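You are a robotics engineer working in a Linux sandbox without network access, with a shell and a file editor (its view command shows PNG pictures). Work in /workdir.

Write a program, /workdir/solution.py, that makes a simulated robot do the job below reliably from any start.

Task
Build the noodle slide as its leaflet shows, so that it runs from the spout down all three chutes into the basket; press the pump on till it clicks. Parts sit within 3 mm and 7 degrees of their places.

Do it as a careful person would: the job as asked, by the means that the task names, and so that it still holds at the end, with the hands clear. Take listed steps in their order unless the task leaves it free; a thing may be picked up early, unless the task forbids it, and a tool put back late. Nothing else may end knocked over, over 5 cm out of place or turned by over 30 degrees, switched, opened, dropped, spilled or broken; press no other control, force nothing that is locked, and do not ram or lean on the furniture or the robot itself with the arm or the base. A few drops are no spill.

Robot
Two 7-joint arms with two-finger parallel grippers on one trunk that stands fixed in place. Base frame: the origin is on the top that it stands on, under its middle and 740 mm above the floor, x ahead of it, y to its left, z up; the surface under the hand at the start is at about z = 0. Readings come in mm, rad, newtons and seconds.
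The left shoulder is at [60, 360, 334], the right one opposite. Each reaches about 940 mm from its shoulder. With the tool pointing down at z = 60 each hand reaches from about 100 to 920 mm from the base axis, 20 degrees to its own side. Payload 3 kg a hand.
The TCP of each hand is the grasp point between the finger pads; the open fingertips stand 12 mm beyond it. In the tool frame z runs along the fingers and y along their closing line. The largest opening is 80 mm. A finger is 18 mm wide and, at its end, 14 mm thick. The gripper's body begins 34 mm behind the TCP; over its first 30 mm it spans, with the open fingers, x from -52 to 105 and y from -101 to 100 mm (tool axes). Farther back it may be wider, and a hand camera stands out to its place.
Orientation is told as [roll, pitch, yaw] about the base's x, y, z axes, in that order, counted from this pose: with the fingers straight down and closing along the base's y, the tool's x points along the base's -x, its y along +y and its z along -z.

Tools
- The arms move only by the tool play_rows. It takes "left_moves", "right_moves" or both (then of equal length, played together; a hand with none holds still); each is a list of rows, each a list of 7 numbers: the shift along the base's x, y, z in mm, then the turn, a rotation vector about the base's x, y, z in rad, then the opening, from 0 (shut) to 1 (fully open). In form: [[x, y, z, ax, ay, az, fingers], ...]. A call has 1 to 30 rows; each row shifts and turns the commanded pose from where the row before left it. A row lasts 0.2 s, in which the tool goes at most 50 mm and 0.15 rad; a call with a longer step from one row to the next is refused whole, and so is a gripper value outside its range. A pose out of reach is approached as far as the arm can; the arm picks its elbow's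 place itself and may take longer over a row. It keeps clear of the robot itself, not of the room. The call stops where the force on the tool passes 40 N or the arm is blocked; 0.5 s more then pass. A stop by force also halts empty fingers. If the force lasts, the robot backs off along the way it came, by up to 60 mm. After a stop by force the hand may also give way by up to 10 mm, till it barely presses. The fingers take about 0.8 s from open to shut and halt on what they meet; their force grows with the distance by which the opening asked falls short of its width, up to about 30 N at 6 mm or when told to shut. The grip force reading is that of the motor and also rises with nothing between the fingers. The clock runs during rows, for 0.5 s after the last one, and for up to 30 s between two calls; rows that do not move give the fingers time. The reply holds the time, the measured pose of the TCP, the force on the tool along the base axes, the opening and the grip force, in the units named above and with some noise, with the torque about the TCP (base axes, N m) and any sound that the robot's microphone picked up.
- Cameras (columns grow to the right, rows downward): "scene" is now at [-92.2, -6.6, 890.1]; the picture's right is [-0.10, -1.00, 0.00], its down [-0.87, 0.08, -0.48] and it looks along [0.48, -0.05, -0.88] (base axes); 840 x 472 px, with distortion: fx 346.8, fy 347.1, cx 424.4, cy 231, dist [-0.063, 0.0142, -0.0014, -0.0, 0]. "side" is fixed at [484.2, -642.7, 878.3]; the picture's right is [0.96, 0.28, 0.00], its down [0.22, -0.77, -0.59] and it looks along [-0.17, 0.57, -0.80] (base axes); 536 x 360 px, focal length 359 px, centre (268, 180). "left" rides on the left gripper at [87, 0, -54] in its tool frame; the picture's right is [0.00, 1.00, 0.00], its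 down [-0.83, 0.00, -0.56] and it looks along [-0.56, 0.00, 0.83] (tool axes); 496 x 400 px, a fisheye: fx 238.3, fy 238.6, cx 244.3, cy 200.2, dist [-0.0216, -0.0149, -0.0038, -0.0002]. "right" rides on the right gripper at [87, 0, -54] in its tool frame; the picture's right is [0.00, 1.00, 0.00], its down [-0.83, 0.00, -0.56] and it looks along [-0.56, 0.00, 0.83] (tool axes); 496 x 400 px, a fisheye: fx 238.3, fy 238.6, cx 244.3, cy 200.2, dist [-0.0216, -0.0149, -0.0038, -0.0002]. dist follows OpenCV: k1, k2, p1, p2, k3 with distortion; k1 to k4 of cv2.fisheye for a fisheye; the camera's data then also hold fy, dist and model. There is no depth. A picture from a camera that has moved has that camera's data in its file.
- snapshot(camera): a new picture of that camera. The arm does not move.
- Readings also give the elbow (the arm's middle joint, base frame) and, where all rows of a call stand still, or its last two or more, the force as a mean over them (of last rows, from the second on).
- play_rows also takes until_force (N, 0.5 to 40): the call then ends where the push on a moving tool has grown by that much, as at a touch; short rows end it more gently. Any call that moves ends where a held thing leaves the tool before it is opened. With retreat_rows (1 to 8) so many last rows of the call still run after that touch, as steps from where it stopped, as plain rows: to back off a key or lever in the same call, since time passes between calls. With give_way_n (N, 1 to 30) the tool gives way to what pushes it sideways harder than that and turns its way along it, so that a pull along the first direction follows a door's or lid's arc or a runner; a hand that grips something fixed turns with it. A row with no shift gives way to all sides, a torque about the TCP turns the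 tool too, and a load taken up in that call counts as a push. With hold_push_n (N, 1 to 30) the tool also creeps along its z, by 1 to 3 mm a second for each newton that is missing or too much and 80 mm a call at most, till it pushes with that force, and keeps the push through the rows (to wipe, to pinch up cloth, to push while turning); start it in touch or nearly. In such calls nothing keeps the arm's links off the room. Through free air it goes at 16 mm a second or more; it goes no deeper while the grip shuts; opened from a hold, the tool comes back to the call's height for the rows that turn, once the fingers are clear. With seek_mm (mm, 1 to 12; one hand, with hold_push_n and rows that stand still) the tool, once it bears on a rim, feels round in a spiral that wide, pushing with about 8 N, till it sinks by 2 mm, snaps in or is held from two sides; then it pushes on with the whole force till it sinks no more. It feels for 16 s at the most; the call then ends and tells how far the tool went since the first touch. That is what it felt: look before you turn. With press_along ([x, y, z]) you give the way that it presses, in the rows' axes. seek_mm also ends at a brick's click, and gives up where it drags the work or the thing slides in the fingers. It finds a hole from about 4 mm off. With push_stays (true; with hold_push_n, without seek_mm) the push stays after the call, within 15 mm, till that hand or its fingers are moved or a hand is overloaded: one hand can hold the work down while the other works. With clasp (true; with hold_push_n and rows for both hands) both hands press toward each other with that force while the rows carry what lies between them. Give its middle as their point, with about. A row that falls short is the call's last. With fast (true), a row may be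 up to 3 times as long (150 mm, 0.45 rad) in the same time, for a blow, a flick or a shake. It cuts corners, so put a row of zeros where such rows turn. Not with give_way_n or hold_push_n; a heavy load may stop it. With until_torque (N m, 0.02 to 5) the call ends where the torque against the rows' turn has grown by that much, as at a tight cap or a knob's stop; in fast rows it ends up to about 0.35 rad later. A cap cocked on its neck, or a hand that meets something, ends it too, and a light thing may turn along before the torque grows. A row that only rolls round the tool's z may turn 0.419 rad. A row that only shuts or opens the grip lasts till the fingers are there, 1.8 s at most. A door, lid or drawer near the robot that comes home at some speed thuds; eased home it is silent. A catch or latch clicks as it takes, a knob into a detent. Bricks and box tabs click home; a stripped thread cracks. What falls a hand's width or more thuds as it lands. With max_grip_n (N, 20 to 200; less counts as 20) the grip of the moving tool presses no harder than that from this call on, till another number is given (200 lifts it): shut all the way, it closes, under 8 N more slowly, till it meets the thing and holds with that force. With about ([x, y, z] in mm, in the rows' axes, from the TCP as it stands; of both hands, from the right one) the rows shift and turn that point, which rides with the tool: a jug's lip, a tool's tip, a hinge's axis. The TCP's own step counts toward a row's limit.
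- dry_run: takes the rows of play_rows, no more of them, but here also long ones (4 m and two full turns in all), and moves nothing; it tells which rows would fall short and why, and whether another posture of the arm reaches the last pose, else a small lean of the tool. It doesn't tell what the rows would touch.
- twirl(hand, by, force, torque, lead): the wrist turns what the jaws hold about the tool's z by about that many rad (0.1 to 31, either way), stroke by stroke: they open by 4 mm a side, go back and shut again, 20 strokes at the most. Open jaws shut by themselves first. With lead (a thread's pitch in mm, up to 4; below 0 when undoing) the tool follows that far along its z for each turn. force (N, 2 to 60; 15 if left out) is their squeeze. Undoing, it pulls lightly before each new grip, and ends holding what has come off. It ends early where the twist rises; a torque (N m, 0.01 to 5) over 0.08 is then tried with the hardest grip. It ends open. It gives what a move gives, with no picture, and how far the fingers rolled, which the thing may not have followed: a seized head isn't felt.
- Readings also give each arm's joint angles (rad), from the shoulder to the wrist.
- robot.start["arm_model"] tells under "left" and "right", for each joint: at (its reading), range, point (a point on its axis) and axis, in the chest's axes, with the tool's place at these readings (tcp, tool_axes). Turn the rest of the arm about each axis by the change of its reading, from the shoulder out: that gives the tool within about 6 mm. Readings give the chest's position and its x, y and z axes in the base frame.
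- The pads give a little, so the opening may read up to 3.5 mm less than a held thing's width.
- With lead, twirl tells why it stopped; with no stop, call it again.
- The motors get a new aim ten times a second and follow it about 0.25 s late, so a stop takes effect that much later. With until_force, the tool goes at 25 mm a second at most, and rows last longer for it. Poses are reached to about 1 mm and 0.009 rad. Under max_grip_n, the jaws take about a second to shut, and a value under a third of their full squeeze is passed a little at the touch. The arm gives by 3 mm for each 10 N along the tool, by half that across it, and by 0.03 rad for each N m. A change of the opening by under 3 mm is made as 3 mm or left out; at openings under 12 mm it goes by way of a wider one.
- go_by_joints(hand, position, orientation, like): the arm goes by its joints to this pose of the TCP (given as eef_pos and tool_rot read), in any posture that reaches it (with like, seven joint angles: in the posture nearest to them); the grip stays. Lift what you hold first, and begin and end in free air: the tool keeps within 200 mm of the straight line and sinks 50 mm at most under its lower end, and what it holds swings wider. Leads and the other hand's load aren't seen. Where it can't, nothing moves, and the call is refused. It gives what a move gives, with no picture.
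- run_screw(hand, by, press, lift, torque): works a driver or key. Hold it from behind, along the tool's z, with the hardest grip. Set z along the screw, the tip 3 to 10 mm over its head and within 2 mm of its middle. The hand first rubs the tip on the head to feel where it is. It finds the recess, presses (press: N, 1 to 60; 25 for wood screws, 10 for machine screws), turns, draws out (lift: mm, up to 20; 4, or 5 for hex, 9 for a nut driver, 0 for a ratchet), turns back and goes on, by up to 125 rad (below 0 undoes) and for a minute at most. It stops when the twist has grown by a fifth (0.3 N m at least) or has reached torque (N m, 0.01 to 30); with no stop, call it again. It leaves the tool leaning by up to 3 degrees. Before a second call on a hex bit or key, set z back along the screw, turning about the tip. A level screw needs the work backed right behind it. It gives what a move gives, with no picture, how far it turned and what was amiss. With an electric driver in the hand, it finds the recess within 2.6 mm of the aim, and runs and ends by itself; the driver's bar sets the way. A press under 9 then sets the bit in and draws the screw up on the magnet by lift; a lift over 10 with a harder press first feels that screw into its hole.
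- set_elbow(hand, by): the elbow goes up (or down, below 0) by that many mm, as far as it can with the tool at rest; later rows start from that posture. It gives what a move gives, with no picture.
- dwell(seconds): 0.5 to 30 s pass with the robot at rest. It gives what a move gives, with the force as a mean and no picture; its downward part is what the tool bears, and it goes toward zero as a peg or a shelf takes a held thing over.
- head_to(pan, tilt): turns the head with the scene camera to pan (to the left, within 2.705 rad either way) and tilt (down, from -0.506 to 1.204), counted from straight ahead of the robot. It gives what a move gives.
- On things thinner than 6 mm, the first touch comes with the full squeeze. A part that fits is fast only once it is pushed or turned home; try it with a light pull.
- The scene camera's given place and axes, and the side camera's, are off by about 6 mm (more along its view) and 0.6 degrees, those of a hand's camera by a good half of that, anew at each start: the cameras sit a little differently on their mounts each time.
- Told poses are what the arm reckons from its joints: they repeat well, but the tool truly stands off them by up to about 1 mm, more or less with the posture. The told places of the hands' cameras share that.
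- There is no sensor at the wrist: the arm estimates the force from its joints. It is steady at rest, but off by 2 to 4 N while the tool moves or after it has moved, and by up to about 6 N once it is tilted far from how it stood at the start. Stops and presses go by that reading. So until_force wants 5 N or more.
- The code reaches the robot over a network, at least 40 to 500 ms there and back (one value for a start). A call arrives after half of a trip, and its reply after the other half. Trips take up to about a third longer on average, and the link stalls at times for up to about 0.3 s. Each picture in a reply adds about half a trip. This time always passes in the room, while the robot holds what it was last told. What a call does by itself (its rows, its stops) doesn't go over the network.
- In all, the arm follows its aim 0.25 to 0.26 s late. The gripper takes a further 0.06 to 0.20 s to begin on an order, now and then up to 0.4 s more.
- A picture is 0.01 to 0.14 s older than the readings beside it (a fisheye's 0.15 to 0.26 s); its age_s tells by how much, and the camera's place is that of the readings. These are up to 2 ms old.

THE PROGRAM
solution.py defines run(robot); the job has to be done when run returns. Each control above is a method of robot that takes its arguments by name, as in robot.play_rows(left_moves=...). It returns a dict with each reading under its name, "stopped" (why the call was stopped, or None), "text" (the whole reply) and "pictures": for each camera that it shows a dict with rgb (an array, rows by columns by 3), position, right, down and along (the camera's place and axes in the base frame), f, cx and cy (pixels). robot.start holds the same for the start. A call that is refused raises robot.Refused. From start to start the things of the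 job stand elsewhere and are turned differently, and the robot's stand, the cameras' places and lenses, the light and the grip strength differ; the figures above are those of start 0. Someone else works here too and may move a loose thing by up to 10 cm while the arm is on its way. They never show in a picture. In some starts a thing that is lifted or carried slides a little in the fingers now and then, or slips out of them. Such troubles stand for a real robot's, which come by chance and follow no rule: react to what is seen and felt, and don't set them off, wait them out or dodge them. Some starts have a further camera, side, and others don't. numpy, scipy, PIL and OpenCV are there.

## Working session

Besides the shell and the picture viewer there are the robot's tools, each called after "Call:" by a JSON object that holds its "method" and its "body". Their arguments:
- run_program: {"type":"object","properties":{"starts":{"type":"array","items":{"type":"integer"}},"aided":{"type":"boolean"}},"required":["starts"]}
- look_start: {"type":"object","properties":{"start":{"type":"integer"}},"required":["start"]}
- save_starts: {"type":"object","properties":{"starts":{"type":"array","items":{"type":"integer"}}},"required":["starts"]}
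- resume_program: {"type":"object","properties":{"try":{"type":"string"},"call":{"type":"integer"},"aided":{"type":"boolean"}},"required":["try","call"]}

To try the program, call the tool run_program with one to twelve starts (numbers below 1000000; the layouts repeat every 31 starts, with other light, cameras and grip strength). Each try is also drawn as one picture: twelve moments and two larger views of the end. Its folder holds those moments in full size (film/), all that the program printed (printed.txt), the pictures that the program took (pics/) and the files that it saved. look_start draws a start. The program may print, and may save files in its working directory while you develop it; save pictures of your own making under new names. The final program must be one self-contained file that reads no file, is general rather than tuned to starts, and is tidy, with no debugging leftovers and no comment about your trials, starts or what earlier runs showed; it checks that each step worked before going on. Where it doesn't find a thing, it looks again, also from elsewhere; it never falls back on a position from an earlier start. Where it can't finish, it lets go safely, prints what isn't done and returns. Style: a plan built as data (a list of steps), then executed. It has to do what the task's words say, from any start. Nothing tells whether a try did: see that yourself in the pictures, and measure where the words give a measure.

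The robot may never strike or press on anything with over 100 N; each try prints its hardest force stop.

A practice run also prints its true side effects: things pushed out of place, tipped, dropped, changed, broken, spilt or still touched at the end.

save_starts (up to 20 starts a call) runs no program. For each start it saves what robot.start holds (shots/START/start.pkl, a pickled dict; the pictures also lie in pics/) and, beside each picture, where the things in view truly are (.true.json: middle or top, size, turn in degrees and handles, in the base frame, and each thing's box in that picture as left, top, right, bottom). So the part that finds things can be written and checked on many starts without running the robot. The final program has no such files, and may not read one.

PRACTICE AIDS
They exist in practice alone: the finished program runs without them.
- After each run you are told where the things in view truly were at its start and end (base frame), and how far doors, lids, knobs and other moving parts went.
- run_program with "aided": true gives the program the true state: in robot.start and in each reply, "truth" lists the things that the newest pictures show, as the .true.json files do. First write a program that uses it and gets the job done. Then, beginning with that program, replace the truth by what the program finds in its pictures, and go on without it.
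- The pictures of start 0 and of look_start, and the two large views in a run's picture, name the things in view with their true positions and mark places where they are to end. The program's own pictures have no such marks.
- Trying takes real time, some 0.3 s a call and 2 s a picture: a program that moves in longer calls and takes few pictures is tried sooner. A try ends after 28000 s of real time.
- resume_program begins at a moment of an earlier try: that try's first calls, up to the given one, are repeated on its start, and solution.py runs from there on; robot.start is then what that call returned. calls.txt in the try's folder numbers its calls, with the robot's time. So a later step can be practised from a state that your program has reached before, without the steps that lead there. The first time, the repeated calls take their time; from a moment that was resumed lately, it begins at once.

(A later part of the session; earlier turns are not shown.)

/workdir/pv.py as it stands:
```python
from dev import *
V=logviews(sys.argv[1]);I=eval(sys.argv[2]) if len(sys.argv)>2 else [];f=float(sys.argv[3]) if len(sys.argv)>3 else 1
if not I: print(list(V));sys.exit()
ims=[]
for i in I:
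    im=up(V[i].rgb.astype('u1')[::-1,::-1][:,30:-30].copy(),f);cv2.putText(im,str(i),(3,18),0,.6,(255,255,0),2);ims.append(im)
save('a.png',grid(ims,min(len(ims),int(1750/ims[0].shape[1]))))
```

Call:
{"method": "run_program", "body": {"starts": [124,127,130,131,132,133,134,136]}}

```text
start 124: the program ran to its end; ended at 1505 s after 618 calls; force stops 0; side effects: none; picture: runs/028_start124/film.png
truly, at the start (base frame, mm): noodle slide basin middle [367.0, -2.0, 25.0], turned -85.0 degrees; bamboo joint middle [414.0, -419.0, 36.0], turned -106.0 degrees; bamboo chute middle [559.0, 322.0, 17.0], turned 73.0 degrees; bamboo joint middle [274.0, -307.0, 36.0], turned 21.0 degrees; bamboo joint middle [183.0, -354.0, 28.0], turned 161.0 degrees; bamboo chute middle [364.0, 299.0, 32.0], turned -85.0 degrees; bamboo joint middle [464.0, -335.0, 36.0], turned -18.0 degrees; bamboo joint middle [163.0, -421.0, 15.0], turned 101.0 degrees; bamboo joint middle [356.0, -342.0, 36.0], turned -159.0 degrees; bamboo chute middle [445.0, 293.0, 32.0], turned -83.0 degrees; noodle basket middle [477.0, -216.0, 33.0], turned -14.0 degrees; spring onion dish middle [368.0, -280.0, 25.0], turned 90.0 degrees; riser pipe middle [465.0, -405.0, 85.0], turned -90.0 degrees; water spout middle [384.0, 432.0, 27.0], turned 4.0 degrees; water pump middle [328.0, -416.0, 28.0], turned 172.0 degrees; noodle slide leaflet middle [656.0, -16.0, 133.0], turned -93.0 degrees
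truly, at the end (base frame, mm): noodle slide basin middle [367.0, -2.0, 25.0], turned -85.0 degrees; bamboo joint middle [437.0, 2.0, 64.0], turned 95.0 degrees; bamboo chute middle [438.0, 3.0, 186.0], turned -84.0 degrees; bamboo joint middle [301.0, -46.0, 64.0], turned 94.0 degrees; bamboo joint middle [437.0, 2.0, 106.0], turned 95.0 degrees; bamboo chute middle [301.0, -47.0, 102.0], turned 94.0 degrees; bamboo joint middle [393.0, -90.0, 106.0], turned 96.0 degrees; bamboo joint middle [438.0, 2.0, 148.0], turned -175.0 degrees; bamboo joint middle [393.0, -90.0, 64.0], turned -175.0 degrees; bamboo chute middle [393.0, -90.0, 144.0], turned -174.0 degrees; noodle basket middle [299.0, 68.0, 29.0], turned 73.0 degrees; spring onion dish middle [372.0, 28.0, 53.0], turned 96.0 degrees; riser pipe middle [427.0, 111.0, 158.0], turned 4.0 degrees; water spout middle [429.0, 93.0, 239.0], turned -85.0 degrees; water pump middle [427.0, 111.0, 66.0], turned 96.0 degrees
fit pump (black post): the pump is not where it was
fit joint (third green post): the joint is not in its place
fit spout (black post): the spout is not where it was
The slide is built.
calls 618 pics 142 cpu 257 clock [1504.9]

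start 127: the program ran to its end; ended at 1693 s after 648 calls; force stops 1, the hardest at 40 N; side effects: none; picture: runs/028_start127/film.png
truly, at the start (base frame, mm): noodle slide basin middle [355.0, -10.0, 25.0], turned -90.0 degrees; bamboo joint middle [242.0, -273.0, 36.0], turned -143.0 degrees; bamboo chute middle [213.0, 215.0, 32.0], turned 140.0 degrees; bamboo joint middle [322.0, -428.0, 36.0], turned 26.0 degrees; bamboo joint middle [316.0, -243.0, 36.0], turned 34.0 degrees; bamboo chute middle [355.0, 266.0, 32.0], turned -90.0 degrees; bamboo joint middle [553.0, -290.0, 15.0], turned -86.0 degrees; bamboo joint middle [402.0, -419.0, 36.0], turned -74.0 degrees; bamboo joint middle [551.0, -415.0, 15.0], turned 88.0 degrees; bamboo chute middle [502.0, 256.0, 32.0], turned 169.0 degrees; noodle basket middle [422.0, -208.0, 33.0], turned 102.0 degrees; spring onion dish middle [426.0, -311.0, 25.0], turned 115.0 degrees; riser pipe middle [465.0, -405.0, 85.0], turned -90.0 degrees; water spout middle [285.0, 466.0, 10.0], turned 30.0 degrees; water pump middle [256.0, -427.0, 28.0], turned -117.0 degrees; noodle slide leaflet middle [633.0, -24.0, 133.0], turned -92.0 degrees
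truly, at the end (base frame, mm): noodle slide basin middle [355.0, -10.0, 25.0], turned -90.0 degrees; bamboo joint middle [373.0, -100.0, 64.0], turned -179.0 degrees; bamboo chute middle [285.0, -48.0, 102.0], turned 89.0 degrees; bamboo joint middle [425.0, -13.0, 64.0], turned 90.0 degrees; bamboo joint middle [285.0, -47.0, 64.0], turned 89.0 degrees; bamboo chute middle [374.0, -100.0, 144.0], turned -178.0 degrees; bamboo joint middle [425.0, -13.0, 106.0], turned 90.0 degrees; bamboo joint middle [373.0, -100.0, 106.0], turned 91.0 degrees; bamboo joint middle [425.0, -13.0, 148.0], turned 90.0 degrees; bamboo chute middle [425.0, -12.0, 186.0], turned -91.0 degrees; noodle basket middle [294.0, 66.0, 29.0], turned 88.0 degrees; spring onion dish middle [363.0, 20.0, 53.0], turned 180.0 degrees; riser pipe middle [425.0, 98.0, 158.0], turned 1.0 degrees; water spout middle [288.0, 455.0, 10.0], turned 26.0 degrees; water pump middle [425.0, 98.0, 66.0], turned 0.0 degrees
fit dish (red post): the fingers did not get hold of the dish
fit dish (red post): the dish is not where it was
fit pump (black post): the pump is not where it was
fit spout (black post): the fingers did not get hold of the spout
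fit spout (black post): the fingers did not get hold of the spout
fit spout (black post): the fingers did not get hold of the spout
fit spout (black post): the fingers did not get hold of the spout
fit spout (black post): the fingers did not get hold of the spout
fit spout (black post): the fingers did not get hold of the spout
fit spout (black post): the fingers did not get hold of the spout
fit spout (black post): the fingers did not get hold of the spout
fit spout (black post): the fingers did not get hold of the spout
fit spout (black post): the fingers did not get hold of the spout
Not done: fit spout (black post), inspect basin (all)
calls 648 pics 148 cpu 407 clock [1692.9]

start 130: the program ran to its end; ended at 1225 s after 582 calls; force stops 0; side effects: none; picture: runs/028_start130/film.png
truly, at the start (base frame, mm): noodle slide basin middle [378.0, 106.0, 25.0], turned -91.0 degrees; bamboo joint middle [447.0, -231.0, 36.0], turned 174.0 degrees; bamboo chute middle [213.0, 388.0, 32.0], turned 127.0 degrees; bamboo joint middle [202.0, -38.0, 15.0], turned 179.0 degrees; bamboo joint middle [542.0, -265.0, 15.0], turned 92.0 degrees; bamboo chute middle [324.0, 371.0, 32.0], turned -91.0 degrees; bamboo joint middle [283.0, -311.0, 36.0], turned 15.0 degrees; bamboo joint middle [367.0, -56.0, 25.0], turned -180.0 degrees; bamboo joint middle [161.0, -126.0, 15.0], turned -94.0 degrees; bamboo chute middle [519.0, 409.0, 24.0], turned 51.0 degrees; noodle basket middle [455.0, -135.0, 33.0], turned -90.0 degrees; spring onion dish middle [167.0, -250.0, 19.0], turned -19.0 degrees; riser pipe middle [465.0, -305.0, 85.0], turned -90.0 degrees; water spout middle [430.0, 558.0, 17.0], turned 55.0 degrees; water pump middle [377.0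, -167.0, 28.0], turned 53.0 degrees; bamboo joint board middle [355.0, -215.0, 11.0], turned -90.0 degrees
truly, at the end (base frame, mm): noodle slide basin middle [378.0, 106.0, 25.0], turned -91.0 degrees; bamboo joint middle [307.0, 70.0, 64.0], turned -91.0 degrees; bamboo chute middle [307.0, 70.0, 102.0], turned 89.0 degrees; bamboo joint middle [448.0, 103.0, 106.0], turned -179.0 degrees; bamboo joint middle [448.0, 103.0, 148.0], turned -89.0 degrees; bamboo chute middle [448.0, 104.0, 186.0], turned -89.0 degrees; bamboo joint middle [394.0, 16.0, 64.0], turned -1.0 degrees; bamboo joint middle [394.0, 16.0, 106.0], turned 89.0 degrees; bamboo joint middle [448.0, 103.0, 64.0], turned 89.0 degrees; bamboo chute middle [395.0, 16.0, 144.0], turned 179.0 degrees; noodle basket middle [318.0, 182.0, 29.0], turned -133.0 degrees; spring onion dish middle [386.0, 136.0, 53.0], turned -1.0 degrees; riser pipe middle [450.0, 213.0, 158.0], turned 0.0 degrees; water spout middle [450.0, 195.0, 239.0], turned -90.0 degrees; water pump middle [450.0, 213.0, 66.0], turned -1.0 degrees
fit pump (black post): the pump is not where it was
fit chute (first green post): the left hand ended 300 mm and 156 degrees short (stopped in row 5 (left hand): the held thing left the tool; the commanded pose is now the measured one)
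fit joint (second green post): the fingers did not get hold of the joint
fit joint (third green post): the right hand finds no clear way to the left one
The slide is built.
calls 582 pics 131 cpu 168 clock [1224.7]

start 131: the program ran to its end; ended at 1079 s after 480 calls; force stops 0; side effects: none; picture: runs/028_start131/film.png
truly, at the start (base frame, mm): noodle slide basin middle [369.0, -5.0, 25.0], turned -92.0 degrees; bamboo joint middle [218.0, -197.0, 36.0], turned -18.0 degrees; bamboo chute middle [186.0, 188.0, 24.0], turned -90.0 degrees; bamboo joint middle [365.0, -403.0, 36.0], turned 114.0 degrees; bamboo joint middle [243.0, -419.0, 36.0], turned -143.0 degrees; bamboo chute middle [319.0, 345.0, 32.0], turned 87.0 degrees; bamboo joint middle [376.0, -161.0, 30.0], turned 162.0 degrees; bamboo joint middle [351.0, -230.0, 36.0], turned 168.0 degrees; bamboo joint middle [266.0, -292.0, 36.0], turned 86.0 degrees; bamboo chute middle [404.0, 205.0, 32.0], turned 180.0 degrees; noodle basket middle [455.0, -235.0, 33.0], turned -90.0 degrees; spring onion dish middle [545.0, -336.0, 19.0], turned 153.0 degrees; riser pipe middle [465.0, -405.0, 85.0], turned -90.0 degrees; water spout middle [475.0, 401.0, 26.0], turned 136.0 degrees; water pump middle [217.0, -346.0, 28.0], turned 65.0 degrees; noodle slide leaflet middle [653.0, -41.0, 133.0], turned -90.0 degrees
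truly, at the end (base frame, mm): noodle slide basin middle [369.0, -5.0, 25.0], turned -92.0 degrees; bamboo joint middle [383.0, -96.0, 64.0], turned -1.0 degrees; bamboo chute middle [385.0, -96.0, 144.0], turned 178.0 degrees; bamboo joint middle [439.0, -10.0, 64.0], turned -2.0 degrees; bamboo joint middle [439.0, -10.0, 106.0], turned -92.0 degrees; bamboo chute middle [438.0, -8.0, 186.0], turned -92.0 degrees; bamboo joint middle [439.0, -9.0, 148.0], turned -92.0 degrees; bamboo joint middle [298.0, -40.0, 64.0], turned 177.0 degrees; bamboo joint middle [384.0, -95.0, 106.0], turned 179.0 degrees; bamboo chute middle [298.0, -41.0, 102.0], turned 86.0 degrees; noodle basket middle [310.0, 73.0, 29.0], turned -105.0 degrees; spring onion dish middle [378.0, 25.0, 53.0], turned -2.0 degrees; riser pipe middle [442.0, 101.0, 158.0], turned -1.0 degrees; water spout middle [442.0, 83.0, 239.0], turned -91.0 degrees; water pump middle [442.0, 101.0, 66.0], turned -2.0 degrees
fit pump (black post): the left hand ended 35 mm and 0 degrees short (None)
fit pump (black post): the pump is not where it was
fit joint (third green post): the joint is not in its place
fit joint (third green post): the fingers did not get hold of the joint
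The slide is built.
calls 480 pics 111 cpu 241 clock [1078.5]

start 132: the program ran to its end; ended at 931 s after 433 calls; force stops 1, the hardest at 40 N; side effects: none; picture: runs/028_start132/film.png
truly, at the start (base frame, mm): noodle slide basin middle [360.0, 195.0, 25.0], turned -88.0 degrees; bamboo joint middle [239.0, -51.0, 36.0], turned -179.0 degrees; bamboo chute middle [193.0, 502.0, 24.0], turned 165.0 degrees; bamboo joint middle [362.0, -4.0, 36.0], turned 13.0 degrees; bamboo joint middle [238.0, -198.0, 36.0], turned -52.0 degrees; bamboo chute middle [350.0, 448.0, 32.0], turned -89.0 degrees; bamboo joint middle [349.0, -109.0, 36.0], turned -111.0 degrees; bamboo joint middle [311.0, 37.0, 32.0], turned -167.0 degrees; bamboo joint middle [302.0, -231.0, 36.0], turned 43.0 degrees; bamboo chute middle [529.0, 490.0, 30.0], turned -26.0 degrees; noodle basket middle [480.0, -17.0, 33.0], turned -95.0 degrees; spring onion dish middle [433.0, -125.0, 25.0], turned 28.0 degrees; riser pipe middle [465.0, -205.0, 85.0], turned -90.0 degrees; water spout middle [438.0, 643.0, 26.0], turned 79.0 degrees; water pump middle [629.0, -204.0, 20.0], turned 175.0 degrees; bamboo joint board middle [355.0, -115.0, 11.0], turned -90.0 degrees
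truly, at the end (base frame, mm): noodle slide basin middle [360.0, 195.0, 25.0], turned -88.0 degrees; bamboo joint middle [381.0, 105.0, 64.0], turned -176.0 degrees; bamboo chute middle [430.0, 196.0, 186.0], turned -87.0 degrees; bamboo joint middle [292.0, 154.0, 64.0], turned 2.0 degrees; bamboo joint middle [430.0, 195.0, 64.0], turned 3.0 degrees; bamboo chute middle [291.0, 153.0, 102.0], turned 91.0 degrees; bamboo joint middle [381.0, 105.0, 106.0], turned -86.0 degrees; bamboo joint middle [430.0, 195.0, 148.0], turned 2.0 degrees; bamboo joint middle [430.0, 195.0, 106.0], turned 3.0 degrees; bamboo chute middle [382.0, 105.0, 144.0], turned -176.0 degrees; noodle basket middle [296.0, 268.0, 29.0], turned -54.0 degrees; spring onion dish middle [367.0, 225.0, 53.0], turned 92.0 degrees; riser pipe middle [426.0, 305.0, 158.0], turned 1.0 degrees; water spout middle [426.0, 288.0, 239.0], turned -89.0 degrees; water pump middle [426.0, 305.0, 66.0], turned -178.0 degrees
fit pump (black post): the pump is not where it was
fit joint (third green post): the joint is not where it was
The slide is built.
calls 433 pics 101 cpu 143 clock [930.5]

start 133: the program ran to its end; ended at 964 s after 431 calls; force stops 0; side effects: none; picture: runs/028_start133/film.png
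truly, at the start (base frame, mm): noodle slide basin middle [339.0, 153.0, 25.0], turned 89.0 degrees; bamboo joint middle [163.0, -268.0, 15.0], turned -98.0 degrees; bamboo chute middle [217.0, 420.0, 32.0], turned -42.0 degrees; bamboo joint middle [273.0, -5.0, 27.0], turned 67.0 degrees; bamboo joint middle [252.0, -84.0, 36.0], turned -40.0 degrees; bamboo chute middle [360.0, 436.0, 32.0], turned -92.0 degrees; bamboo joint middle [250.0, -277.0, 36.0], turned 83.0 degrees; bamboo joint middle [546.0, -246.0, 15.0], turned -89.0 degrees; bamboo joint middle [303.0, -178.0, 36.0], turned -60.0 degrees; bamboo chute middle [460.0, 432.0, 32.0], turned -92.0 degrees; noodle basket middle [527.0, -152.0, 30.0], turned 82.0 degrees; spring onion dish middle [382.0, -142.0, 25.0], turned 48.0 degrees; riser pipe middle [465.0, -255.0, 85.0], turned -90.0 degrees; water spout middle [433.0, 574.0, 26.0], turned -152.0 degrees; water pump middle [197.0, -175.0, 28.0], turned -151.0 degrees; noodle slide leaflet middle [651.0, 221.0, 133.0], turned -92.0 degrees
truly, at the end (base frame, mm): noodle slide basin middle [339.0, 153.0, 25.0], turned 89.0 degrees; bamboo joint middle [269.0, 157.0, 106.0], turned -1.0 degrees; bamboo chute middle [323.0, 243.0, 144.0], turned -1.0 degrees; bamboo joint middle [269.0, 156.0, 64.0], turned -91.0 degrees; bamboo joint middle [410.0, 189.0, 64.0], turned -1.0 degrees; bamboo chute middle [410.0, 190.0, 102.0], turned -90.0 degrees; bamboo joint middle [324.0, 243.0, 106.0], turned -91.0 degrees; bamboo joint middle [269.0, 157.0, 148.0], turned -92.0 degrees; bamboo joint middle [324.0, 243.0, 64.0], turned 89.0 degrees; bamboo chute middle [269.0, 155.0, 186.0], turned 88.0 degrees; noodle basket middle [399.0, 76.0, 29.0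], turned -12.0 degrees; spring onion dish middle [331.0, 123.0, 53.0], turned 89.0 degrees; riser pipe middle [268.0, 46.0, 158.0], turned -2.0 degrees; water spout middle [268.0, 64.0, 239.0], turned 88.0 degrees; water pump middle [268.0, 46.0, 66.0], turned 0.0 degrees
fit pump (black post): the pump is not where it was
fit joint (third green post): the right hand finds no clear way to the left one
The slide is built.
calls 431 pics 95 cpu 160 clock [963.5]

start 134: the program ran to its end; ended at 933 s after 441 calls; force stops 0; side effects: none; picture: runs/028_start134/film.png
truly, at the start (base frame, mm): noodle slide basin middle [380.0, 173.0, 25.0], turned -173.0 degrees; bamboo joint middle [551.0, -215.0, 15.0], turned 95.0 degrees; bamboo chute middle [178.0, 491.0, 26.0], turned 19.0 degrees; bamboo joint middle [219.0, -243.0, 36.0], turned 80.0 degrees; bamboo joint middle [230.0, -78.0, 36.0], turned 65.0 degrees; bamboo chute middle [367.0, 465.0, 32.0], turned 74.0 degrees; bamboo joint middle [310.0, -25.0, 36.0], turned -90.0 degrees; bamboo joint middle [329.0, -280.0, 15.0], turned -178.0 degrees; bamboo joint middle [299.0, -152.0, 36.0], turned 103.0 degrees; bamboo chute middle [452.0, 484.0, 32.0], turned -95.0 degrees; noodle basket middle [455.0, -35.0, 33.0], turned -90.0 degrees; spring onion dish middle [426.0, -124.0, 25.0], turned -176.0 degrees; riser pipe middle [465.0, -205.0, 85.0], turned -90.0 degrees; water spout middle [465.0, 604.0, 26.0], turned -8.0 degrees; water pump middle [251.0, -2.0, 28.0], turned 2.0 degrees; noodle slide leaflet middle [660.0, 209.0, 133.0], turned -88.0 degrees
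truly, at the end (base frame, mm): noodle slide basin middle [380.0, 173.0, 25.0], turned -173.0 degrees; bamboo joint middle [386.0, 104.0, 148.0], turned 97.0 degrees; bamboo chute middle [387.0, 104.0, 186.0], turned -175.0 degrees; bamboo joint middle [386.0, 103.0, 64.0], turned 97.0 degrees; bamboo joint middle [293.0, 144.0, 64.0], turned -172.0 degrees; bamboo chute middle [334.0, 238.0, 102.0], turned 8.0 degrees; bamboo joint middle [334.0, 238.0, 64.0], turned -83.0 degrees; bamboo joint middle [386.0, 104.0, 106.0], turned 7.0 degrees; bamboo joint middle [293.0, 144.0, 106.0], turned -172.0 degrees; bamboo chute middle [293.0, 143.0, 144.0], turned 98.0 degrees; noodle basket middle [448.0, 244.0, 29.0], turned -95.0 degrees; spring onion dish middle [411.0, 169.0, 53.0], turned -173.0 degrees; riser pipe middle [496.0, 117.0, 158.0], turned -83.0 degrees; water spout middle [478.0, 115.0, 239.0], turned -173.0 degrees; water pump middle [496.0, 117.0, 66.0], turned 7.0 degrees
fit pump (black post): the pump is not where it was
fit chute (third green post): the chute is not where it was
The slide is built.
calls 441 pics 101 cpu 132 clock [932.5]

start 136: the program ran to its end; ended at 816 s after 399 calls; force stops 0; side effects: none; picture: runs/028_start136/film.png
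truly, at the start (base frame, mm): noodle slide basin middle [367.0, 74.0, 25.0], turned -91.0 degrees; bamboo joint middle [232.0, -191.0, 36.0], turned -107.0 degrees; bamboo chute middle [227.0, 349.0, 32.0], turned 64.0 degrees; bamboo joint middle [331.0, -184.0, 36.0], turned -139.0 degrees; bamboo joint middle [456.0, -234.0, 36.0], turned -4.0 degrees; bamboo chute middle [545.0, 485.0, 17.0], turned 102.0 degrees; bamboo joint middle [339.0, -126.0, 36.0], turned -157.0 degrees; bamboo joint middle [212.0, -315.0, 36.0], turned 7.0 degrees; bamboo joint middle [504.0, -227.0, 36.0], turned 72.0 degrees; bamboo chute middle [400.0, 365.0, 32.0], turned -28.0 degrees; noodle basket middle [455.0, -135.0, 33.0], turned -90.0 degrees; spring onion dish middle [308.0, -247.0, 25.0], turned -86.0 degrees; riser pipe middle [465.0, -305.0, 85.0], turned -90.0 degrees; water spout middle [234.0, 483.0, 26.0], turned 84.0 degrees; water pump middle [342.0, -330.0, 28.0], turned -123.0 degrees; noodle slide leaflet middle [653.0, 86.0, 133.0], turned -92.0 degrees
truly, at the end (base frame, mm): noodle slide basin middle [367.0, 74.0, 25.0], turned -91.0 degrees; bamboo joint middle [384.0, -16.0, 106.0], turned -91.0 degrees; bamboo chute middle [438.0, 71.0, 186.0], turned -90.0 degrees; bamboo joint middle [384.0, -16.0, 64.0], turned -91.0 degrees; bamboo joint middle [438.0, 70.0, 64.0], turned -1.0 degrees; bamboo chute middle [384.0, -16.0, 144.0], turned 179.0 degrees; bamboo joint middle [297.0, 37.0, 64.0], turned 180.0 degrees; bamboo joint middle [438.0, 70.0, 148.0], turned 90.0 degrees; bamboo joint middle [438.0, 70.0, 106.0], turned 89.0 degrees; bamboo chute middle [297.0, 37.0, 102.0], turned 90.0 degrees; noodle basket middle [308.0, 151.0, 29.0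], turned -133.0 degrees; spring onion dish middle [376.0, 104.0, 53.0], turned -1.0 degrees; riser pipe middle [439.0, 181.0, 158.0], turned -90.0 degrees; water spout middle [440.0, 163.0, 239.0], turned -88.0 degrees; water pump middle [439.0, 181.0, 66.0], turned 179.0 degrees; chute board middle [353.0, 441.0, 11.0], turned -82.0 degrees
fit pump (black post): the pump is not where it was
The slide is built.
calls 399 pics 91 cpu 115 clock [816.2]
```

```bash
cd /workdir; cat ov.sh; grep -n "STEP fit spout" runs/028_start127/notes.txt | head -1; awk '/STEP fit spout/{f=1} f' runs/028_start127/notes.txt | grep -v "basin seen" | cut -c1-170 | head -50
```

```text
#!/bin/bash
# overview of a run's notes
grep -E "STEP|placed|lowered|TROUBLE" runs/$1/notes.txt | awk '/STEP/{printf "\n%s %s %s:",$1,$3,$4;next} /lowered/{printf " L(%s)",$5;next} /placed/{printf " P(%s,%s)",$5,$8;next} {printf " T@%s[%s %s %s %s]",$1,$4,$5,$6,$7}'; echo
241:436 STEP fit spout (black post) 2
436 STEP fit spout (black post) 2
436 effort spout 3
436 pick left (278.6 440.4 15.2 y40.7 t91.0) (275.2 446.3 18.0 y-60.5 t36.5) 127.50
441    loose seen <0.4 0.2 0.2|-0.9 -0.0 0.6> 0.46 0.23
441 spout (278.7 440.7 14.8 y40.9 t91.8) 0.48 6
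443    stop: stopped in row 13 (left hand): the force on the tool changed by as much as was asked; the 
443    gripped spout 35.50 27.60 <0.2 0.2 -6.5|-0.2 -0.1 -0.1> [-0.1 -0.4 4.9]
444 TROUBLE the fingers did not get hold of the spout
459 STEP fit spout (black post) 2
459 effort spout 3
459 pick left (278.7 440.7 14.8 y40.9 t91.8) (271.7 457.4 18.1 y29.2 t30.0) 90.00
464    loose seen <-0.7 -0.9 0.1|-0.5 0.8 1.6> 0.45 0.34
464 spout (278.6 440.7 14.9 y41.0 t92.3) 0.46 6
466    stop: stopped in row 14 (left hand): the force on the tool changed by as much as was asked; the 
466    gripped spout 43.30 35.70 <-0.8 -0.3 -3.8|0.3 -0.0 -0.1> [-1.7 2.4 10.1]
467 TROUBLE the fingers did not get hold of the spout
479 STEP fit spout (black post) 2
479 effort spout c1
479 pick left (278.6 440.7 14.9 y41.0 t92.3) (271.0 457.1 18.0 y-150.9 t22.6) 90.00
482    loose seen <-0.2 0.5 -0.1|1.2 -0.2 -0.0> 0.35 0.14
482 spout (278.6 440.7 14.9 y40.6 t92.2) 0.43 6
484    stop: stopped in row 14 (left hand): the force on the tool passed its limit at 40 N (the reading
484    gripped spout 43.30 35.70 <-0.4 -0.6 -3.2|-0.1 -0.1 0.0> [-1.1 2.5 1.2]
485 TROUBLE the fingers did not get hold of the spout
499 STEP fit spout (black post) 2
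499 effort spout c1
499 pick right (278.6 440.7 14.9 y40.6 t92.2) (274.5 447.9 16.4 y119.5 t20.3) 112.50
504    loose seen <-0.1 -0.9 -0.1|0.6 -1.2 -0.0> 0.34 1.15
504 spout (278.6 440.7 15.4 y41.0 t92.2) 0.39 6
506    stop: stopped in row 13 (right hand): the force on the tool changed by as much as was asked; the
506    gripped spout 35.10 27.60 <-0.1 -0.6 -6.2|-0.2 0.0 -0.1> [-0.9 0.3 -0.1]
507 TROUBLE the fingers did not get hold of the spout
519 REFUSED go_by_joints it found no way there; nothing moved
521 STEP fit spout (black post) 2
521 effort spout c1
521 pick right (278.6 440.7 15.4 y41.0 t92.2) (274.6 446.3 21.0 y121.2 t21.6) 112.50
525    loose seen <-0.5 -0.2 -0.2|0.8 -0.9 -0.8> 0.34 0.90
525 spout (278.5 440.7 15.4 y40.5 t91.8) 0.36 6
527    stop: stopped in row 13 (right hand): the force on the tool changed by as much as was asked; the
527    gripped spout 35.10 27.60 <-0.2 -1.1 -6.6|-0.2 -0.3 0.3> [0.1 0.1 1.6]
528 TROUBLE the fingers did not get hold of the spout
541 REFUSED go_by_joints it found no way there; nothing moved
543 STEP fit spout (black post) 2
543 effort spout c2
543 pick left (278.5 440.7 15.4 y40.5 t91.8) (281.2 461.8 17.6 y24.0 t30.0) 94.27
548    loose seen <0.2 -0.6 -0.2|-1.8 -0.1 0.6> 0.52 0.15
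548 spout (278.5 440.7 15.5 y40.7 t92.1) 0.37 6
550    stop: stopped in row 13 (left hand): the force on the tool changed by as much as was asked; the 
550    gripped spout 47.60 36.87 <-1.2 -0.6 -6.4|0.2 0.2 -0.0> [-0.7 2.4 3.3]
552 TROUBLE the fingers did not get hold of the spout
```

```bash
cd /workdir && cat src/b_tkinds.py; grep -n "def spout" -A16 src/b_shapes.py
```

```text
@dataclass(eq=False)
class Grip:
    """A way to take a part: the pads' middle on the origin of the pose, closing along its y."""
    pose: np.ndarray
    width: float
    pitches: tuple          # degrees by which the hand may lean about the closing line
    cost: float = 0.0
    all_round: bool = True  # it may be turned about the part's axis


@dataclass(eq=False)
class Kind:
    name: str
    colour: str             # what it is looked for by
    mesh: Mesh
    attitudes: tuple = ((0, 0),)    # (roll, pitch) in degrees, in which it can come to rest
    grips: tuple = ()
    rivals: tuple = ()      # moves of it that leave it looking much the same
    count: int = 1
    round_body: bool = False
    keyed: bool = False     # round, but for a square socket
    top: float = 0.0        # height of the face under its peg
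    band: float = 200.0     # it is looked for up to this height
    yaws: tuple = ()        # the ways it can face, if not all

    @property
    def hides_socket(self):
        """Whether only a look from below tells how it is turned."""
        return self.keyed and not self.top


POSTS = {"black post": ("dark", -108.0, 70.0), "red post": ("red", -30.0, 8.0),
         "first green post": ("green", 37.5, -70.0), "second green post": ("green", 90.0, 17.5),
         "third green post": ("green", 2.5, 70.0)}
POST_TOP, BASIN_FLOOR, BASIN_RIM, RING = 36.0, 4.0, (140.0, 115.0), (-76.0, -62.0)
CHUTE_AXIS = shift(0, 0, 42.3) @ turn(Y, 5)
TUMBLED = tuple((0, pitch) for pitch in (0, 23, 45, 65, 90, 112))
STEEP, SIDEWAYS = (0, 15, 30, 45), (60, 75, 90, 105, 120, 135, 150, 180)
AWKWARD = 5.0           # the cost of a grip that is for need only


def cylinder(radius, low, high, sides=24):
    return lathe([(0, low), (radius, low), (radius, high), (0, high)], sides)


def basin_mesh():
    sheets = [("blue", tray(123.65, 98.25, [(0, 0), (8, 0), (11, 34.3), (8.8, 34.3), (5.8, BASIN_FLOOR)]))]
    for colour, x, y in POSTS.values():
        sheets += [(colour, cylinder(15.45, 0, POST_TOP) + [x, y, 0]), (colour, peg(POST_TOP) + [x, y, 0])]
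    around = np.radians(np.arange(-90, 271, 30))
    tube = np.column_stack([32.2 + 2 * np.cos(around), 11.9 + 2 * np.sin(around)])
    return Mesh(*sheets, ("white", lathe(tube) + [*RING, 0]), spacing=3.5)


def leaflet_mesh():
    section = np.array([[0, -97, 5], [0, -95, 4], [0, 56, 265], [0, 54, 266], [0, -97, 5]], float)
    core = np.tile(section[:4].mean(axis=0), (5, 1))
    return Mesh(("white", np.stack([core - X * 210, section - X * 210, section + X * 210, core + X * 210])), spacing=7)


def chute_mesh():
    end_plate = lathe([(0, -87.5), (19.5, -87.5), (19.5, -85.5), (0, -85.5)], 12, (-90, 90))
    return Mesh(("green", apply(CHUTE_AXIS, trough(-87.5, 87.4, 20.0, 16.9))),
                ("green", apply(CHUTE_AXIS @ turn(Y, 90), end_plate)),
                ("green", cylinder(12.7, 0, 23)), spacing=3)


def spout_mesh():
    nozzle = lathe([(0, 12.7), (5.6, 12.7), (5.6, 28.5), (3, 32), (0, 32)], 12) + [42.3, 0, 0]
    return Mesh(("yellow", cylinder(13.6, 0, 35.7)), ("yellow", nozzle),
                ("yellow", apply(shift(0, 0, 28.2) @ turn(Y, 90), cylinder(5.5, 10, 42, 12))))


def dish_mesh():
    bowl = lathe([(0, 0), (13.9, 0), (13.9, 15.1), (26.9, 34.3), (21, 28.9)])
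    return Mesh(("red", bowl), ("any", lathe([(21, 28.9), (0, 28.9)])), ("any", socket()))


def basket_mesh():
    profile = [(0, 0), (28.9, 0), (38, 49.6), (41.1, 50.5), (38.1, 50.6), (26.9, 2.7), (0, 2.7)]
    return Mesh(("straw", lathe(profile, 32)), spacing=3)


def pad_mesh():
    """The back half of a finger's pad, in the tool frame with the hand shut."""
    outline = np.array([[1, 0, -1], [-1, 0, -1], [-1, 0, 1], [1, 0, 1], [1, 0, -1]]) * [9.8, 0, 7.07]
    return Mesh(("dark", np.stack([outline + 3 * Y, outline + 9.2 * Y, 0 * outline + 9.2 * Y]) + 1.33 * Z), spacing=1)


def pegged_kind(name, colour, peg_colour, radius, height, low_grip, **more):
    grips = [Grip(shift(0, 0, height - 8.5), 2 * radius, STEEP), Grip(shift(0, 0, low_grip), 2 * radius, SIDEWAYS),
             Grip(shift(0, 0, height - 10), 2 * radius, SIDEWAYS[:4], 3.0),
             *(Grip(shift(0, 0, z), 2 * radius, (45, *SIDEWAYS[:6]), AWKWARD) for z in (4, height / 2, height - 4))]
    if height + PEG_LENGTH < 65:
        grips.append(Grip(shift(0, 0, (height + PEG_LENGTH) / 2) @ turn(X, 90), height + PEG_LENGTH, (0,), AWKWARD))
    mesh = Mesh((colour, cylinder(radius, 0, height)), (peg_colour, peg(height)), ("any", socket()))
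    end_for_end = shift(0, 0, height) @ turn(X, 180)
    return Kind(name, colour, mesh, grips=grips, rivals=(end_for_end,), round_body=True, keyed=True, top=height, **more)


def chute_grips():
    """Across the trough, by the foot, or by one wall at an angle below its rim."""
    grips = [Grip(CHUTE_AXIS @ shift(x, 0, -1), 40.0, (0, 15, 30), abs(x) / 20, False) for x in range(-60, 61, 20)]
    grips.append(Grip(shift(0, 0, 6) @ turn(Z, 90), 25.6, SIDEWAYS, all_round=False))
    for x, side, angle in itertools.product((0, -25, 25, -50, 50), (0, 180), (20, 30)):
        inner, rim = 16.9 * np.cos(np.radians(angle)), 16.9 * np.sin(np.radians(angle))
        wall = shift(x, 0, 0) @ turn(Z, side) @ turn(X, -angle) @ shift(0, (20 + inner) / 2, 10 - rim)
        grips.append(Grip(CHUTE_AXIS @ wall, 20 - inner, (0, 15), AWKWARD + abs(x) / 20, False))
    return grips


PAD = Kind("pad", "dark", pad_mesh())
FOOT = Kind("foot of an arm", "white", Mesh(("white", cylinder(88, 0, 150)), spacing=4))
BASIN = Kind("basin", "blue", basin_mesh(), rivals=(turn(Z, 180),))
LEAFLET = Kind("leaflet", "white", leaflet_mesh(), band=50.0, yaws=tuple(range(-120, -59, 4)),
               rivals=tuple(shift(x, 0, 0) for x in range(-190, 191, 20)))
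JOINT = pegged_kind("joint", "green", "pale", 15.05, 42.0, 9.5, attitudes=TUMBLED, count=6)
PUMP = pegged_kind("pump", "dark", "dark", 20.0, 45.0, 11, attitudes=TUMBLED)
RISER = pegged_kind("riser", "white", "white", 12.0, 140.0, 80, attitudes=((0, 0), (0, 90)))
DISH = Kind("dish", "red", dish_mesh(), ((0, 0), (0, 30), (0, 69), (0, 180)), round_body=True, keyed=True,
            grips=(Grip(shift(0, 0, 33.5), 53.6, (0, 15, 30)), Grip(shift(0, 0, 5.5), 27.8, (75, 90, 105, 120, 150, 180))))
BASKET = Kind("basket", "straw", basket_mesh(), ((0, 0), (0, 13), (0, 76), (0, 180)), round_body=True,
              grips=(Grip(shift(0, 36, 39) @ turn(X, -12.5), 5.0, STEEP), Grip(shift(0, 0, 9), 63.0, SIDEWAYS, 3.0)))
SPOUT = Kind("spout", "yellow", spout_mesh(),
             ((0, 0), (0, 22), (0, -22), (25, 0), (-25, 0), (90, 10), (-90, 10), (180, 0)),
             grips=(Grip(shift(0, 0, 26), 27.6, STEEP), Grip(shift(0, 0, 9), 27.6, SIDEWAYS),
                    Grip(shift(0, 0, 17.85) @ turn(X, 90), 35.7, (0,), AWKWARD),
                    *(Grip(shift(27, 0, 28.2) @ turn(X, roll), 11.0, STEEP[:3], AWKWARD, False) for roll in range(0, 360, 30))))
CHUTE = Kind("chute", "green", chute_mesh(),
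             ((0, 0), (0, 12), (0, -14), (0, -24), (22, 0), (-22, 0), (80, 0), (-80, 0), (180, -5)),
             chute_grips(), (turn(Z, 180), CHUTE_AXIS @ turn(Z, 180) @ inv(CHUTE_AXIS)), count=3)
PARTS = (BASKET, DISH, PUMP, SPOUT, CHUTE, JOINT, RISER)
```

```bash
cd /workdir && export OMP_NUM_THREADS=1 OPENBLAS_NUM_THREADS=1; python pv.py 028_start127 "[441,464,482,504]" 1.2
```

```text
(no output)
```

View /workdir/tmp/a.png

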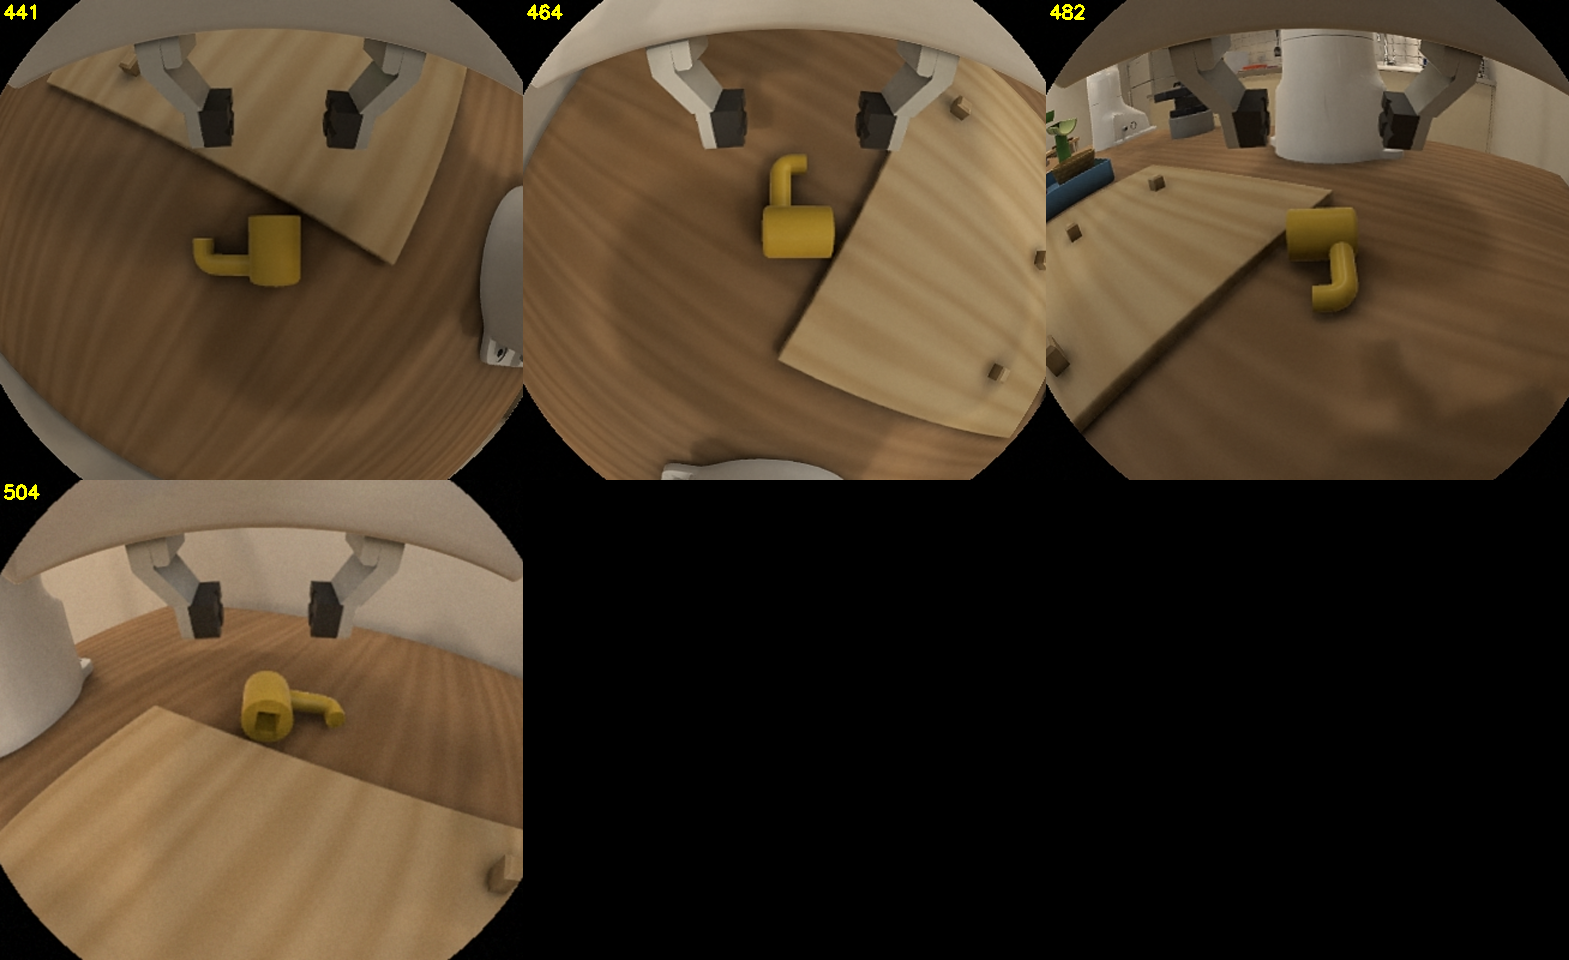

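```bash
cd /workdir && cat > tr.sh <<'EOF'
#!/bin/bash
# context of troubles: tr.sh RUN pattern before after
grep -v "basin seen" runs/$1/notes.txt | grep -B${3:-5} -A${4:-2} "TROUBLE.*$2" | sed 's/stopped in row/row/; s/the force on the tool changed by as much as was asked.*/touch/' | cut -c1-150
EOF
chmod +x tr.sh; echo 124; ./tr.sh 028_start124 "not in its place" 6 6;  ./tr.sh 028_start124 "spout is" 3 4; echo 127; ./tr.sh 028_start127 "dish" 4 3; echo 130;  ./tr.sh 028_start130 "get hold" 5 3; ./tr.sh 028_start130 "clear way" 3 4; echo 131; ./tr.sh 028_start131 "short" 3 1; ./tr.sh 028_start131 "joint" 6 3
```

```text
124
256    held seen <1.0 0.5 -0.9|-1.1 2.7 2.8> 0.32 24
259    stop: row 4 (right hand): touch
259    lowered [0.2 0.4 15.1 -0.2 -0.1 -0.1] [1.3 0.9 1.6]
263    placed <1.3 -0.7 7.4|-0.4 -0.6 1.0> 0.17
267    placed <1.1 -0.3 4.2|-0.2 0.1 2.7> 0.19
270    placed <-0.2 -0.2 0.3|0.4 0.7 -2.1> 0.14
270 TROUBLE the joint is not in its place
281 joint (467.0 -43.3 19.4 y-92.2 t90.5) 0.29 4
281 STEP fit joint (third green post) 0
281 effort chute c0
281 pick right (392.4 -90.4 119.0 y-174.1 t0.1) (392.4 -90.5 162.3 y5.9 t5.0) 5.00
290    gripped chute 38.60 40.00 <-0.3 0.2 0.3|0.0 -0.2 -0.1> [1.0 0.1 0.0]
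292    held seen <0.1 0.2 0.2|0.2 -0.1 -0.0> 0.37 1
566 STEP fit spout (black post) 2
566 pick left (365.9 430.4 8.0 y5.0 t0.0) (366.4 430.6 35.9 y20.0 t15.0) 15.00
571    loose seen <-0.4 -0.5 -0.2|2.3 -0.7 -3.4> 0.00 2.32
571 TROUBLE the spout is not where it was
584 spout (337.1 390.1 15.7 y-45.0 t34.4) 0.26 5
584 STEP fit spout (black post) 2
584 pick left (337.1 390.1 15.7 y-45.0 t34.4) (335.7 374.4 38.8 y-80.1 t34.4) 0.00
586    loose seen <-0.0 0.1 0.2|0.6 -0.3 -0.4> 0.25 0.27
127
46 pick right (425.7 -309.9 7.8 y1.9 t0.0) (425.7 -309.9 43.3 y136.9 t0.0) 0.00
49    loose seen <0.9 1.5 -1.0|0.7 -0.4 -0.1> 0.43 1.48
49 dish (426.3 -309.5 7.7 y1.1 t0.0) 0.43 6
52    gripped dish 0.00 53.60 <0.6 -0.3 0.1|0.3 0.1 -0.1> [-1.8 -0.4 0.4]
54 TROUBLE the fingers did not get hold of the dish
66 STEP fit dish (red post) 0
66 pick right (426.3 -309.5 7.7 y1.1 t0.0) (426.3 -309.5 43.2 y76.1 t0.0) 0.00
68    loose seen <-0.2 0.3 0.3|0.9 -1.5 0.0> 0.00 0.60
68 TROUBLE the dish is not where it was
80 dish (372.3 -313.3 7.9 y-2.2 t0.0) 0.44 5
80 STEP fit dish (red post) 0
80 pick right (372.3 -313.3 7.9 y-2.2 t0.0) (372.8 -313.5 43.4 y162.8 t15.0) 15.00
130
292 pick left (367.2 -83.1 15.0 y87.1 t68.1) (367.2 -75.0 20.4 y-90.3 t21.9) 90.00
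298    loose seen <0.0 -0.6 0.4|-0.2 1.6 2.0> 0.41 0.89
298 joint (367.5 -83.0 14.5 y88.9 t69.1) 0.35 6
300    stop: row 13 (left hand): touch
300    gripped joint 44.20 30.10 <-0.3 0.3 -3.6|0.0 -0.1 0.2> [-0.6 0.2 2.9]
302 TROUBLE the fingers did not get hold of the joint
315 STEP fit joint (second green post) 1
315 effort joint 1
315 pick right (367.5 -83.0 14.5 y88.9 t69.1) (367.5 -74.3 19.9 y89.7 t5.9) 75.00
431    gripped joint 28.90 30.10 <-0.2 -0.6 0.3|-0.1 0.1 -0.4> [-1.1 -1.7 2.3]
433    held seen <0.1 -0.6 -0.7|2.2 0.4 1.0> 0.35 1
433 hand over (300.0 270.0 230.0 y59.2 t75.4) (299.6 269.2 256.5 y108.3 t0.0)
436 TROUBLE the right hand finds no clear way to the left one
436 STEP fit joint (third green post) 1
436 hand over (400.0 270.0 230.0 y59.2 t104.3) (393.2 258.2 252.8 y108.3 t29.0)
441    held seen <-1.4 0.4 1.4|-2.0 -0.1 -0.9> 0.24 24
444    gripped joint 29.60 30.10 <-0.8 0.2 -0.2|-0.3 0.0 -0.0> [-1.2 -0.6 0.4]
131
103 STEP fit pump (black post) 0
103 effort pump 3
103 pick left (242.7 -361.5 28.6 y149.5 t90.2) (233.3 -356.4 30.5 y150.9 t10.4) 97.50
108 TROUBLE the left hand ended 35 mm and 0 degrees short (None)
125 STEP fit pump (black post) 0
333 deliver right (440.9 -9.2 111.5 y27.3 t45.9)
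335    held seen <0.3 0.0 0.0|0.0 0.9 -0.7> 0.33 1
340    stop: row 6 (right hand): touch
340    lowered [-0.6 0.6 13.8 -0.2 -0.0 -0.1] [-3.9 -1.8 0.3]
344    placed <-0.2 0.5 1.8|0.2 -0.9 0.6> 0.35
347    placed <0.3 0.4 5.1|-0.0 0.5 0.5> 0.33
347 TROUBLE the joint is not in its place
358 joint (438.2 -9.3 77.3 y-3.9 t0.7) 0.31 4
358 STEP fit joint (third green post) 1
358 STEP fit joint (third green post) 2
358 effort joint 1
358 pick right (377.9 -180.9 10.6 y64.2 t43.9) (377.3 -175.7 18.8 y-83.1 t46.1) 90.00
362    loose seen <-0.1 -0.8 -0.2|-1.0 1.9 -1.1> 0.41 0.75
362 joint (378.3 -181.1 9.8 y63.2 t45.5) 0.37 6
364    stop: row 13 (right hand): touch
364    gripped joint 44.00 30.10 <-0.5 0.3 -7.4|0.1 -0.1 0.1> [-2.0 -1.2 -1.1]
365 TROUBLE the fingers did not get hold of the joint
376 STEP fit joint (third green post) 2
376 effort joint 2
376 pick left (378.3 -181.1 9.8 y63.2 t45.5) (376.5 -166.4 26.5 y91.4 t9.0) 52.50
```

```bash
cd /workdir && export OMP_NUM_THREADS=1 OPENBLAS_NUM_THREADS=1; awk '$1>=236 && $1<=270' runs/028_start124/notes.txt | cut -c1-150; python pv.py 028_start124 "[254,256,263,267,270]" 1.0; for s in 124 127 130 131 132 133 134 136; do grep lowered runs/028_start$s/notes.txt | awk '{printf "%s ",$5}'; echo; done
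```

```text
237    held seen <-0.2 -0.1 0.0|-0.5 -0.0 0.0> 0.37 1
237    basin seen <0.1 0.8 -0.1|-0.0 -0.0 0.3> 0.30
240    lowered [0.1 -0.9 -0.1 -0.1 -0.0 0.0] [-1.0 -1.2 0.4]
243    basin seen <0.6 0.5 0.3|-0.0 -0.0 -0.3> 0.29
243    placed <0.1 -0.1 -0.5|0.3 0.2 0.3> 0.46
243 STEP fit joint (third green post) 0
243 pick right (413.7 -418.4 8.1 y166.6 t0.0) (412.9 -418.9 43.3 y31.6 t30.0) 30.00
248    loose seen <-0.4 0.1 0.1|0.2 -0.2 -1.1> 0.38 0.41
248 joint (413.9 -418.6 8.1 y165.9 t0.0) 0.39 6
251    gripped joint 29.00 30.10 <-0.4 0.2 -1.0|0.1 -0.1 0.3> [-0.5 3.1 1.8]
253    held seen <-0.5 0.3 -0.0|1.1 1.4 1.6> 0.41 1
253 deliver right (438.9 2.2 72.1 y-127.6 t31.5)
256    held seen <1.0 0.5 -0.9|-1.1 2.7 2.8> 0.32 24
256    basin seen <-1.0 -1.0 -0.4|0.1 -0.1 -0.0> 0.26
259    stop: stopped in row 4 (right hand): the force on the tool changed by as much as was asked; the 
259    lowered [0.2 0.4 15.1 -0.2 -0.1 -0.1] [1.3 0.9 1.6]
263    placed <1.3 -0.7 7.4|-0.4 -0.6 1.0> 0.17
267    placed <1.1 -0.3 4.2|-0.2 0.1 2.7> 0.19
270    basin seen <0.2 0.1 0.0|-0.0 0.1 0.2> 0.31
270    placed <-0.2 -0.2 0.3|0.4 0.7 -2.1> 0.14
270 TROUBLE the joint is not in its place
10.6 0.5 1.5 12.1 -0.1 0.4 1.0 -0.1 15.1 -0.2 12.3 0.9 1.4 -0.4 1.4 0.7 
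12.0 -0.7 10.1 0.8 11.4 0.8 0.9 -0.3 0.9 0.8 12.4 -0.5 1.4 
12.2 12.3 15.1 0.9 0.4 10.0 0.4 2.6 0.7 1.2 0.1 12.4 1.2 1.2 0.4 1.3 1.3 
0.7 -0.2 11.0 1.1 0.2 12.2 0.9 0.4 0.6 13.8 12.0 0.2 0.6 1.2 
11.1 0.0 11.0 12.5 0.1 1.0 0.0 -0.6 10.6 12.5 11.8 0.3 2.2 1.9 
1.4 -0.6 3.0 12.4 -0.5 1.2 0.6 -0.2 1.6 1.2 1.4 0.2 1.2 0.8 
0.9 4.1 11.0 0.4 -0.7 0.8 0.5 0.5 12.1 0.8 12.5 0.7 0.9 4.8 
0.7 -0.6 11.9 11.8 -0.4 1.0 0.7 0.2 13.5 0.9 1.2 -0.4 1.1 1.5 Traceback (most recent call last):
  File "/workdir/pv.py", line 6, in <module>
    im=up(V[i].rgb.astype('u1')[::-1,::-1][:,30:-30].copy(),f);cv2.putText(im,str(i),(3,18),0,.6,(255,255,0),2);ims.append(im)
          ~^^^
KeyError: 254
```

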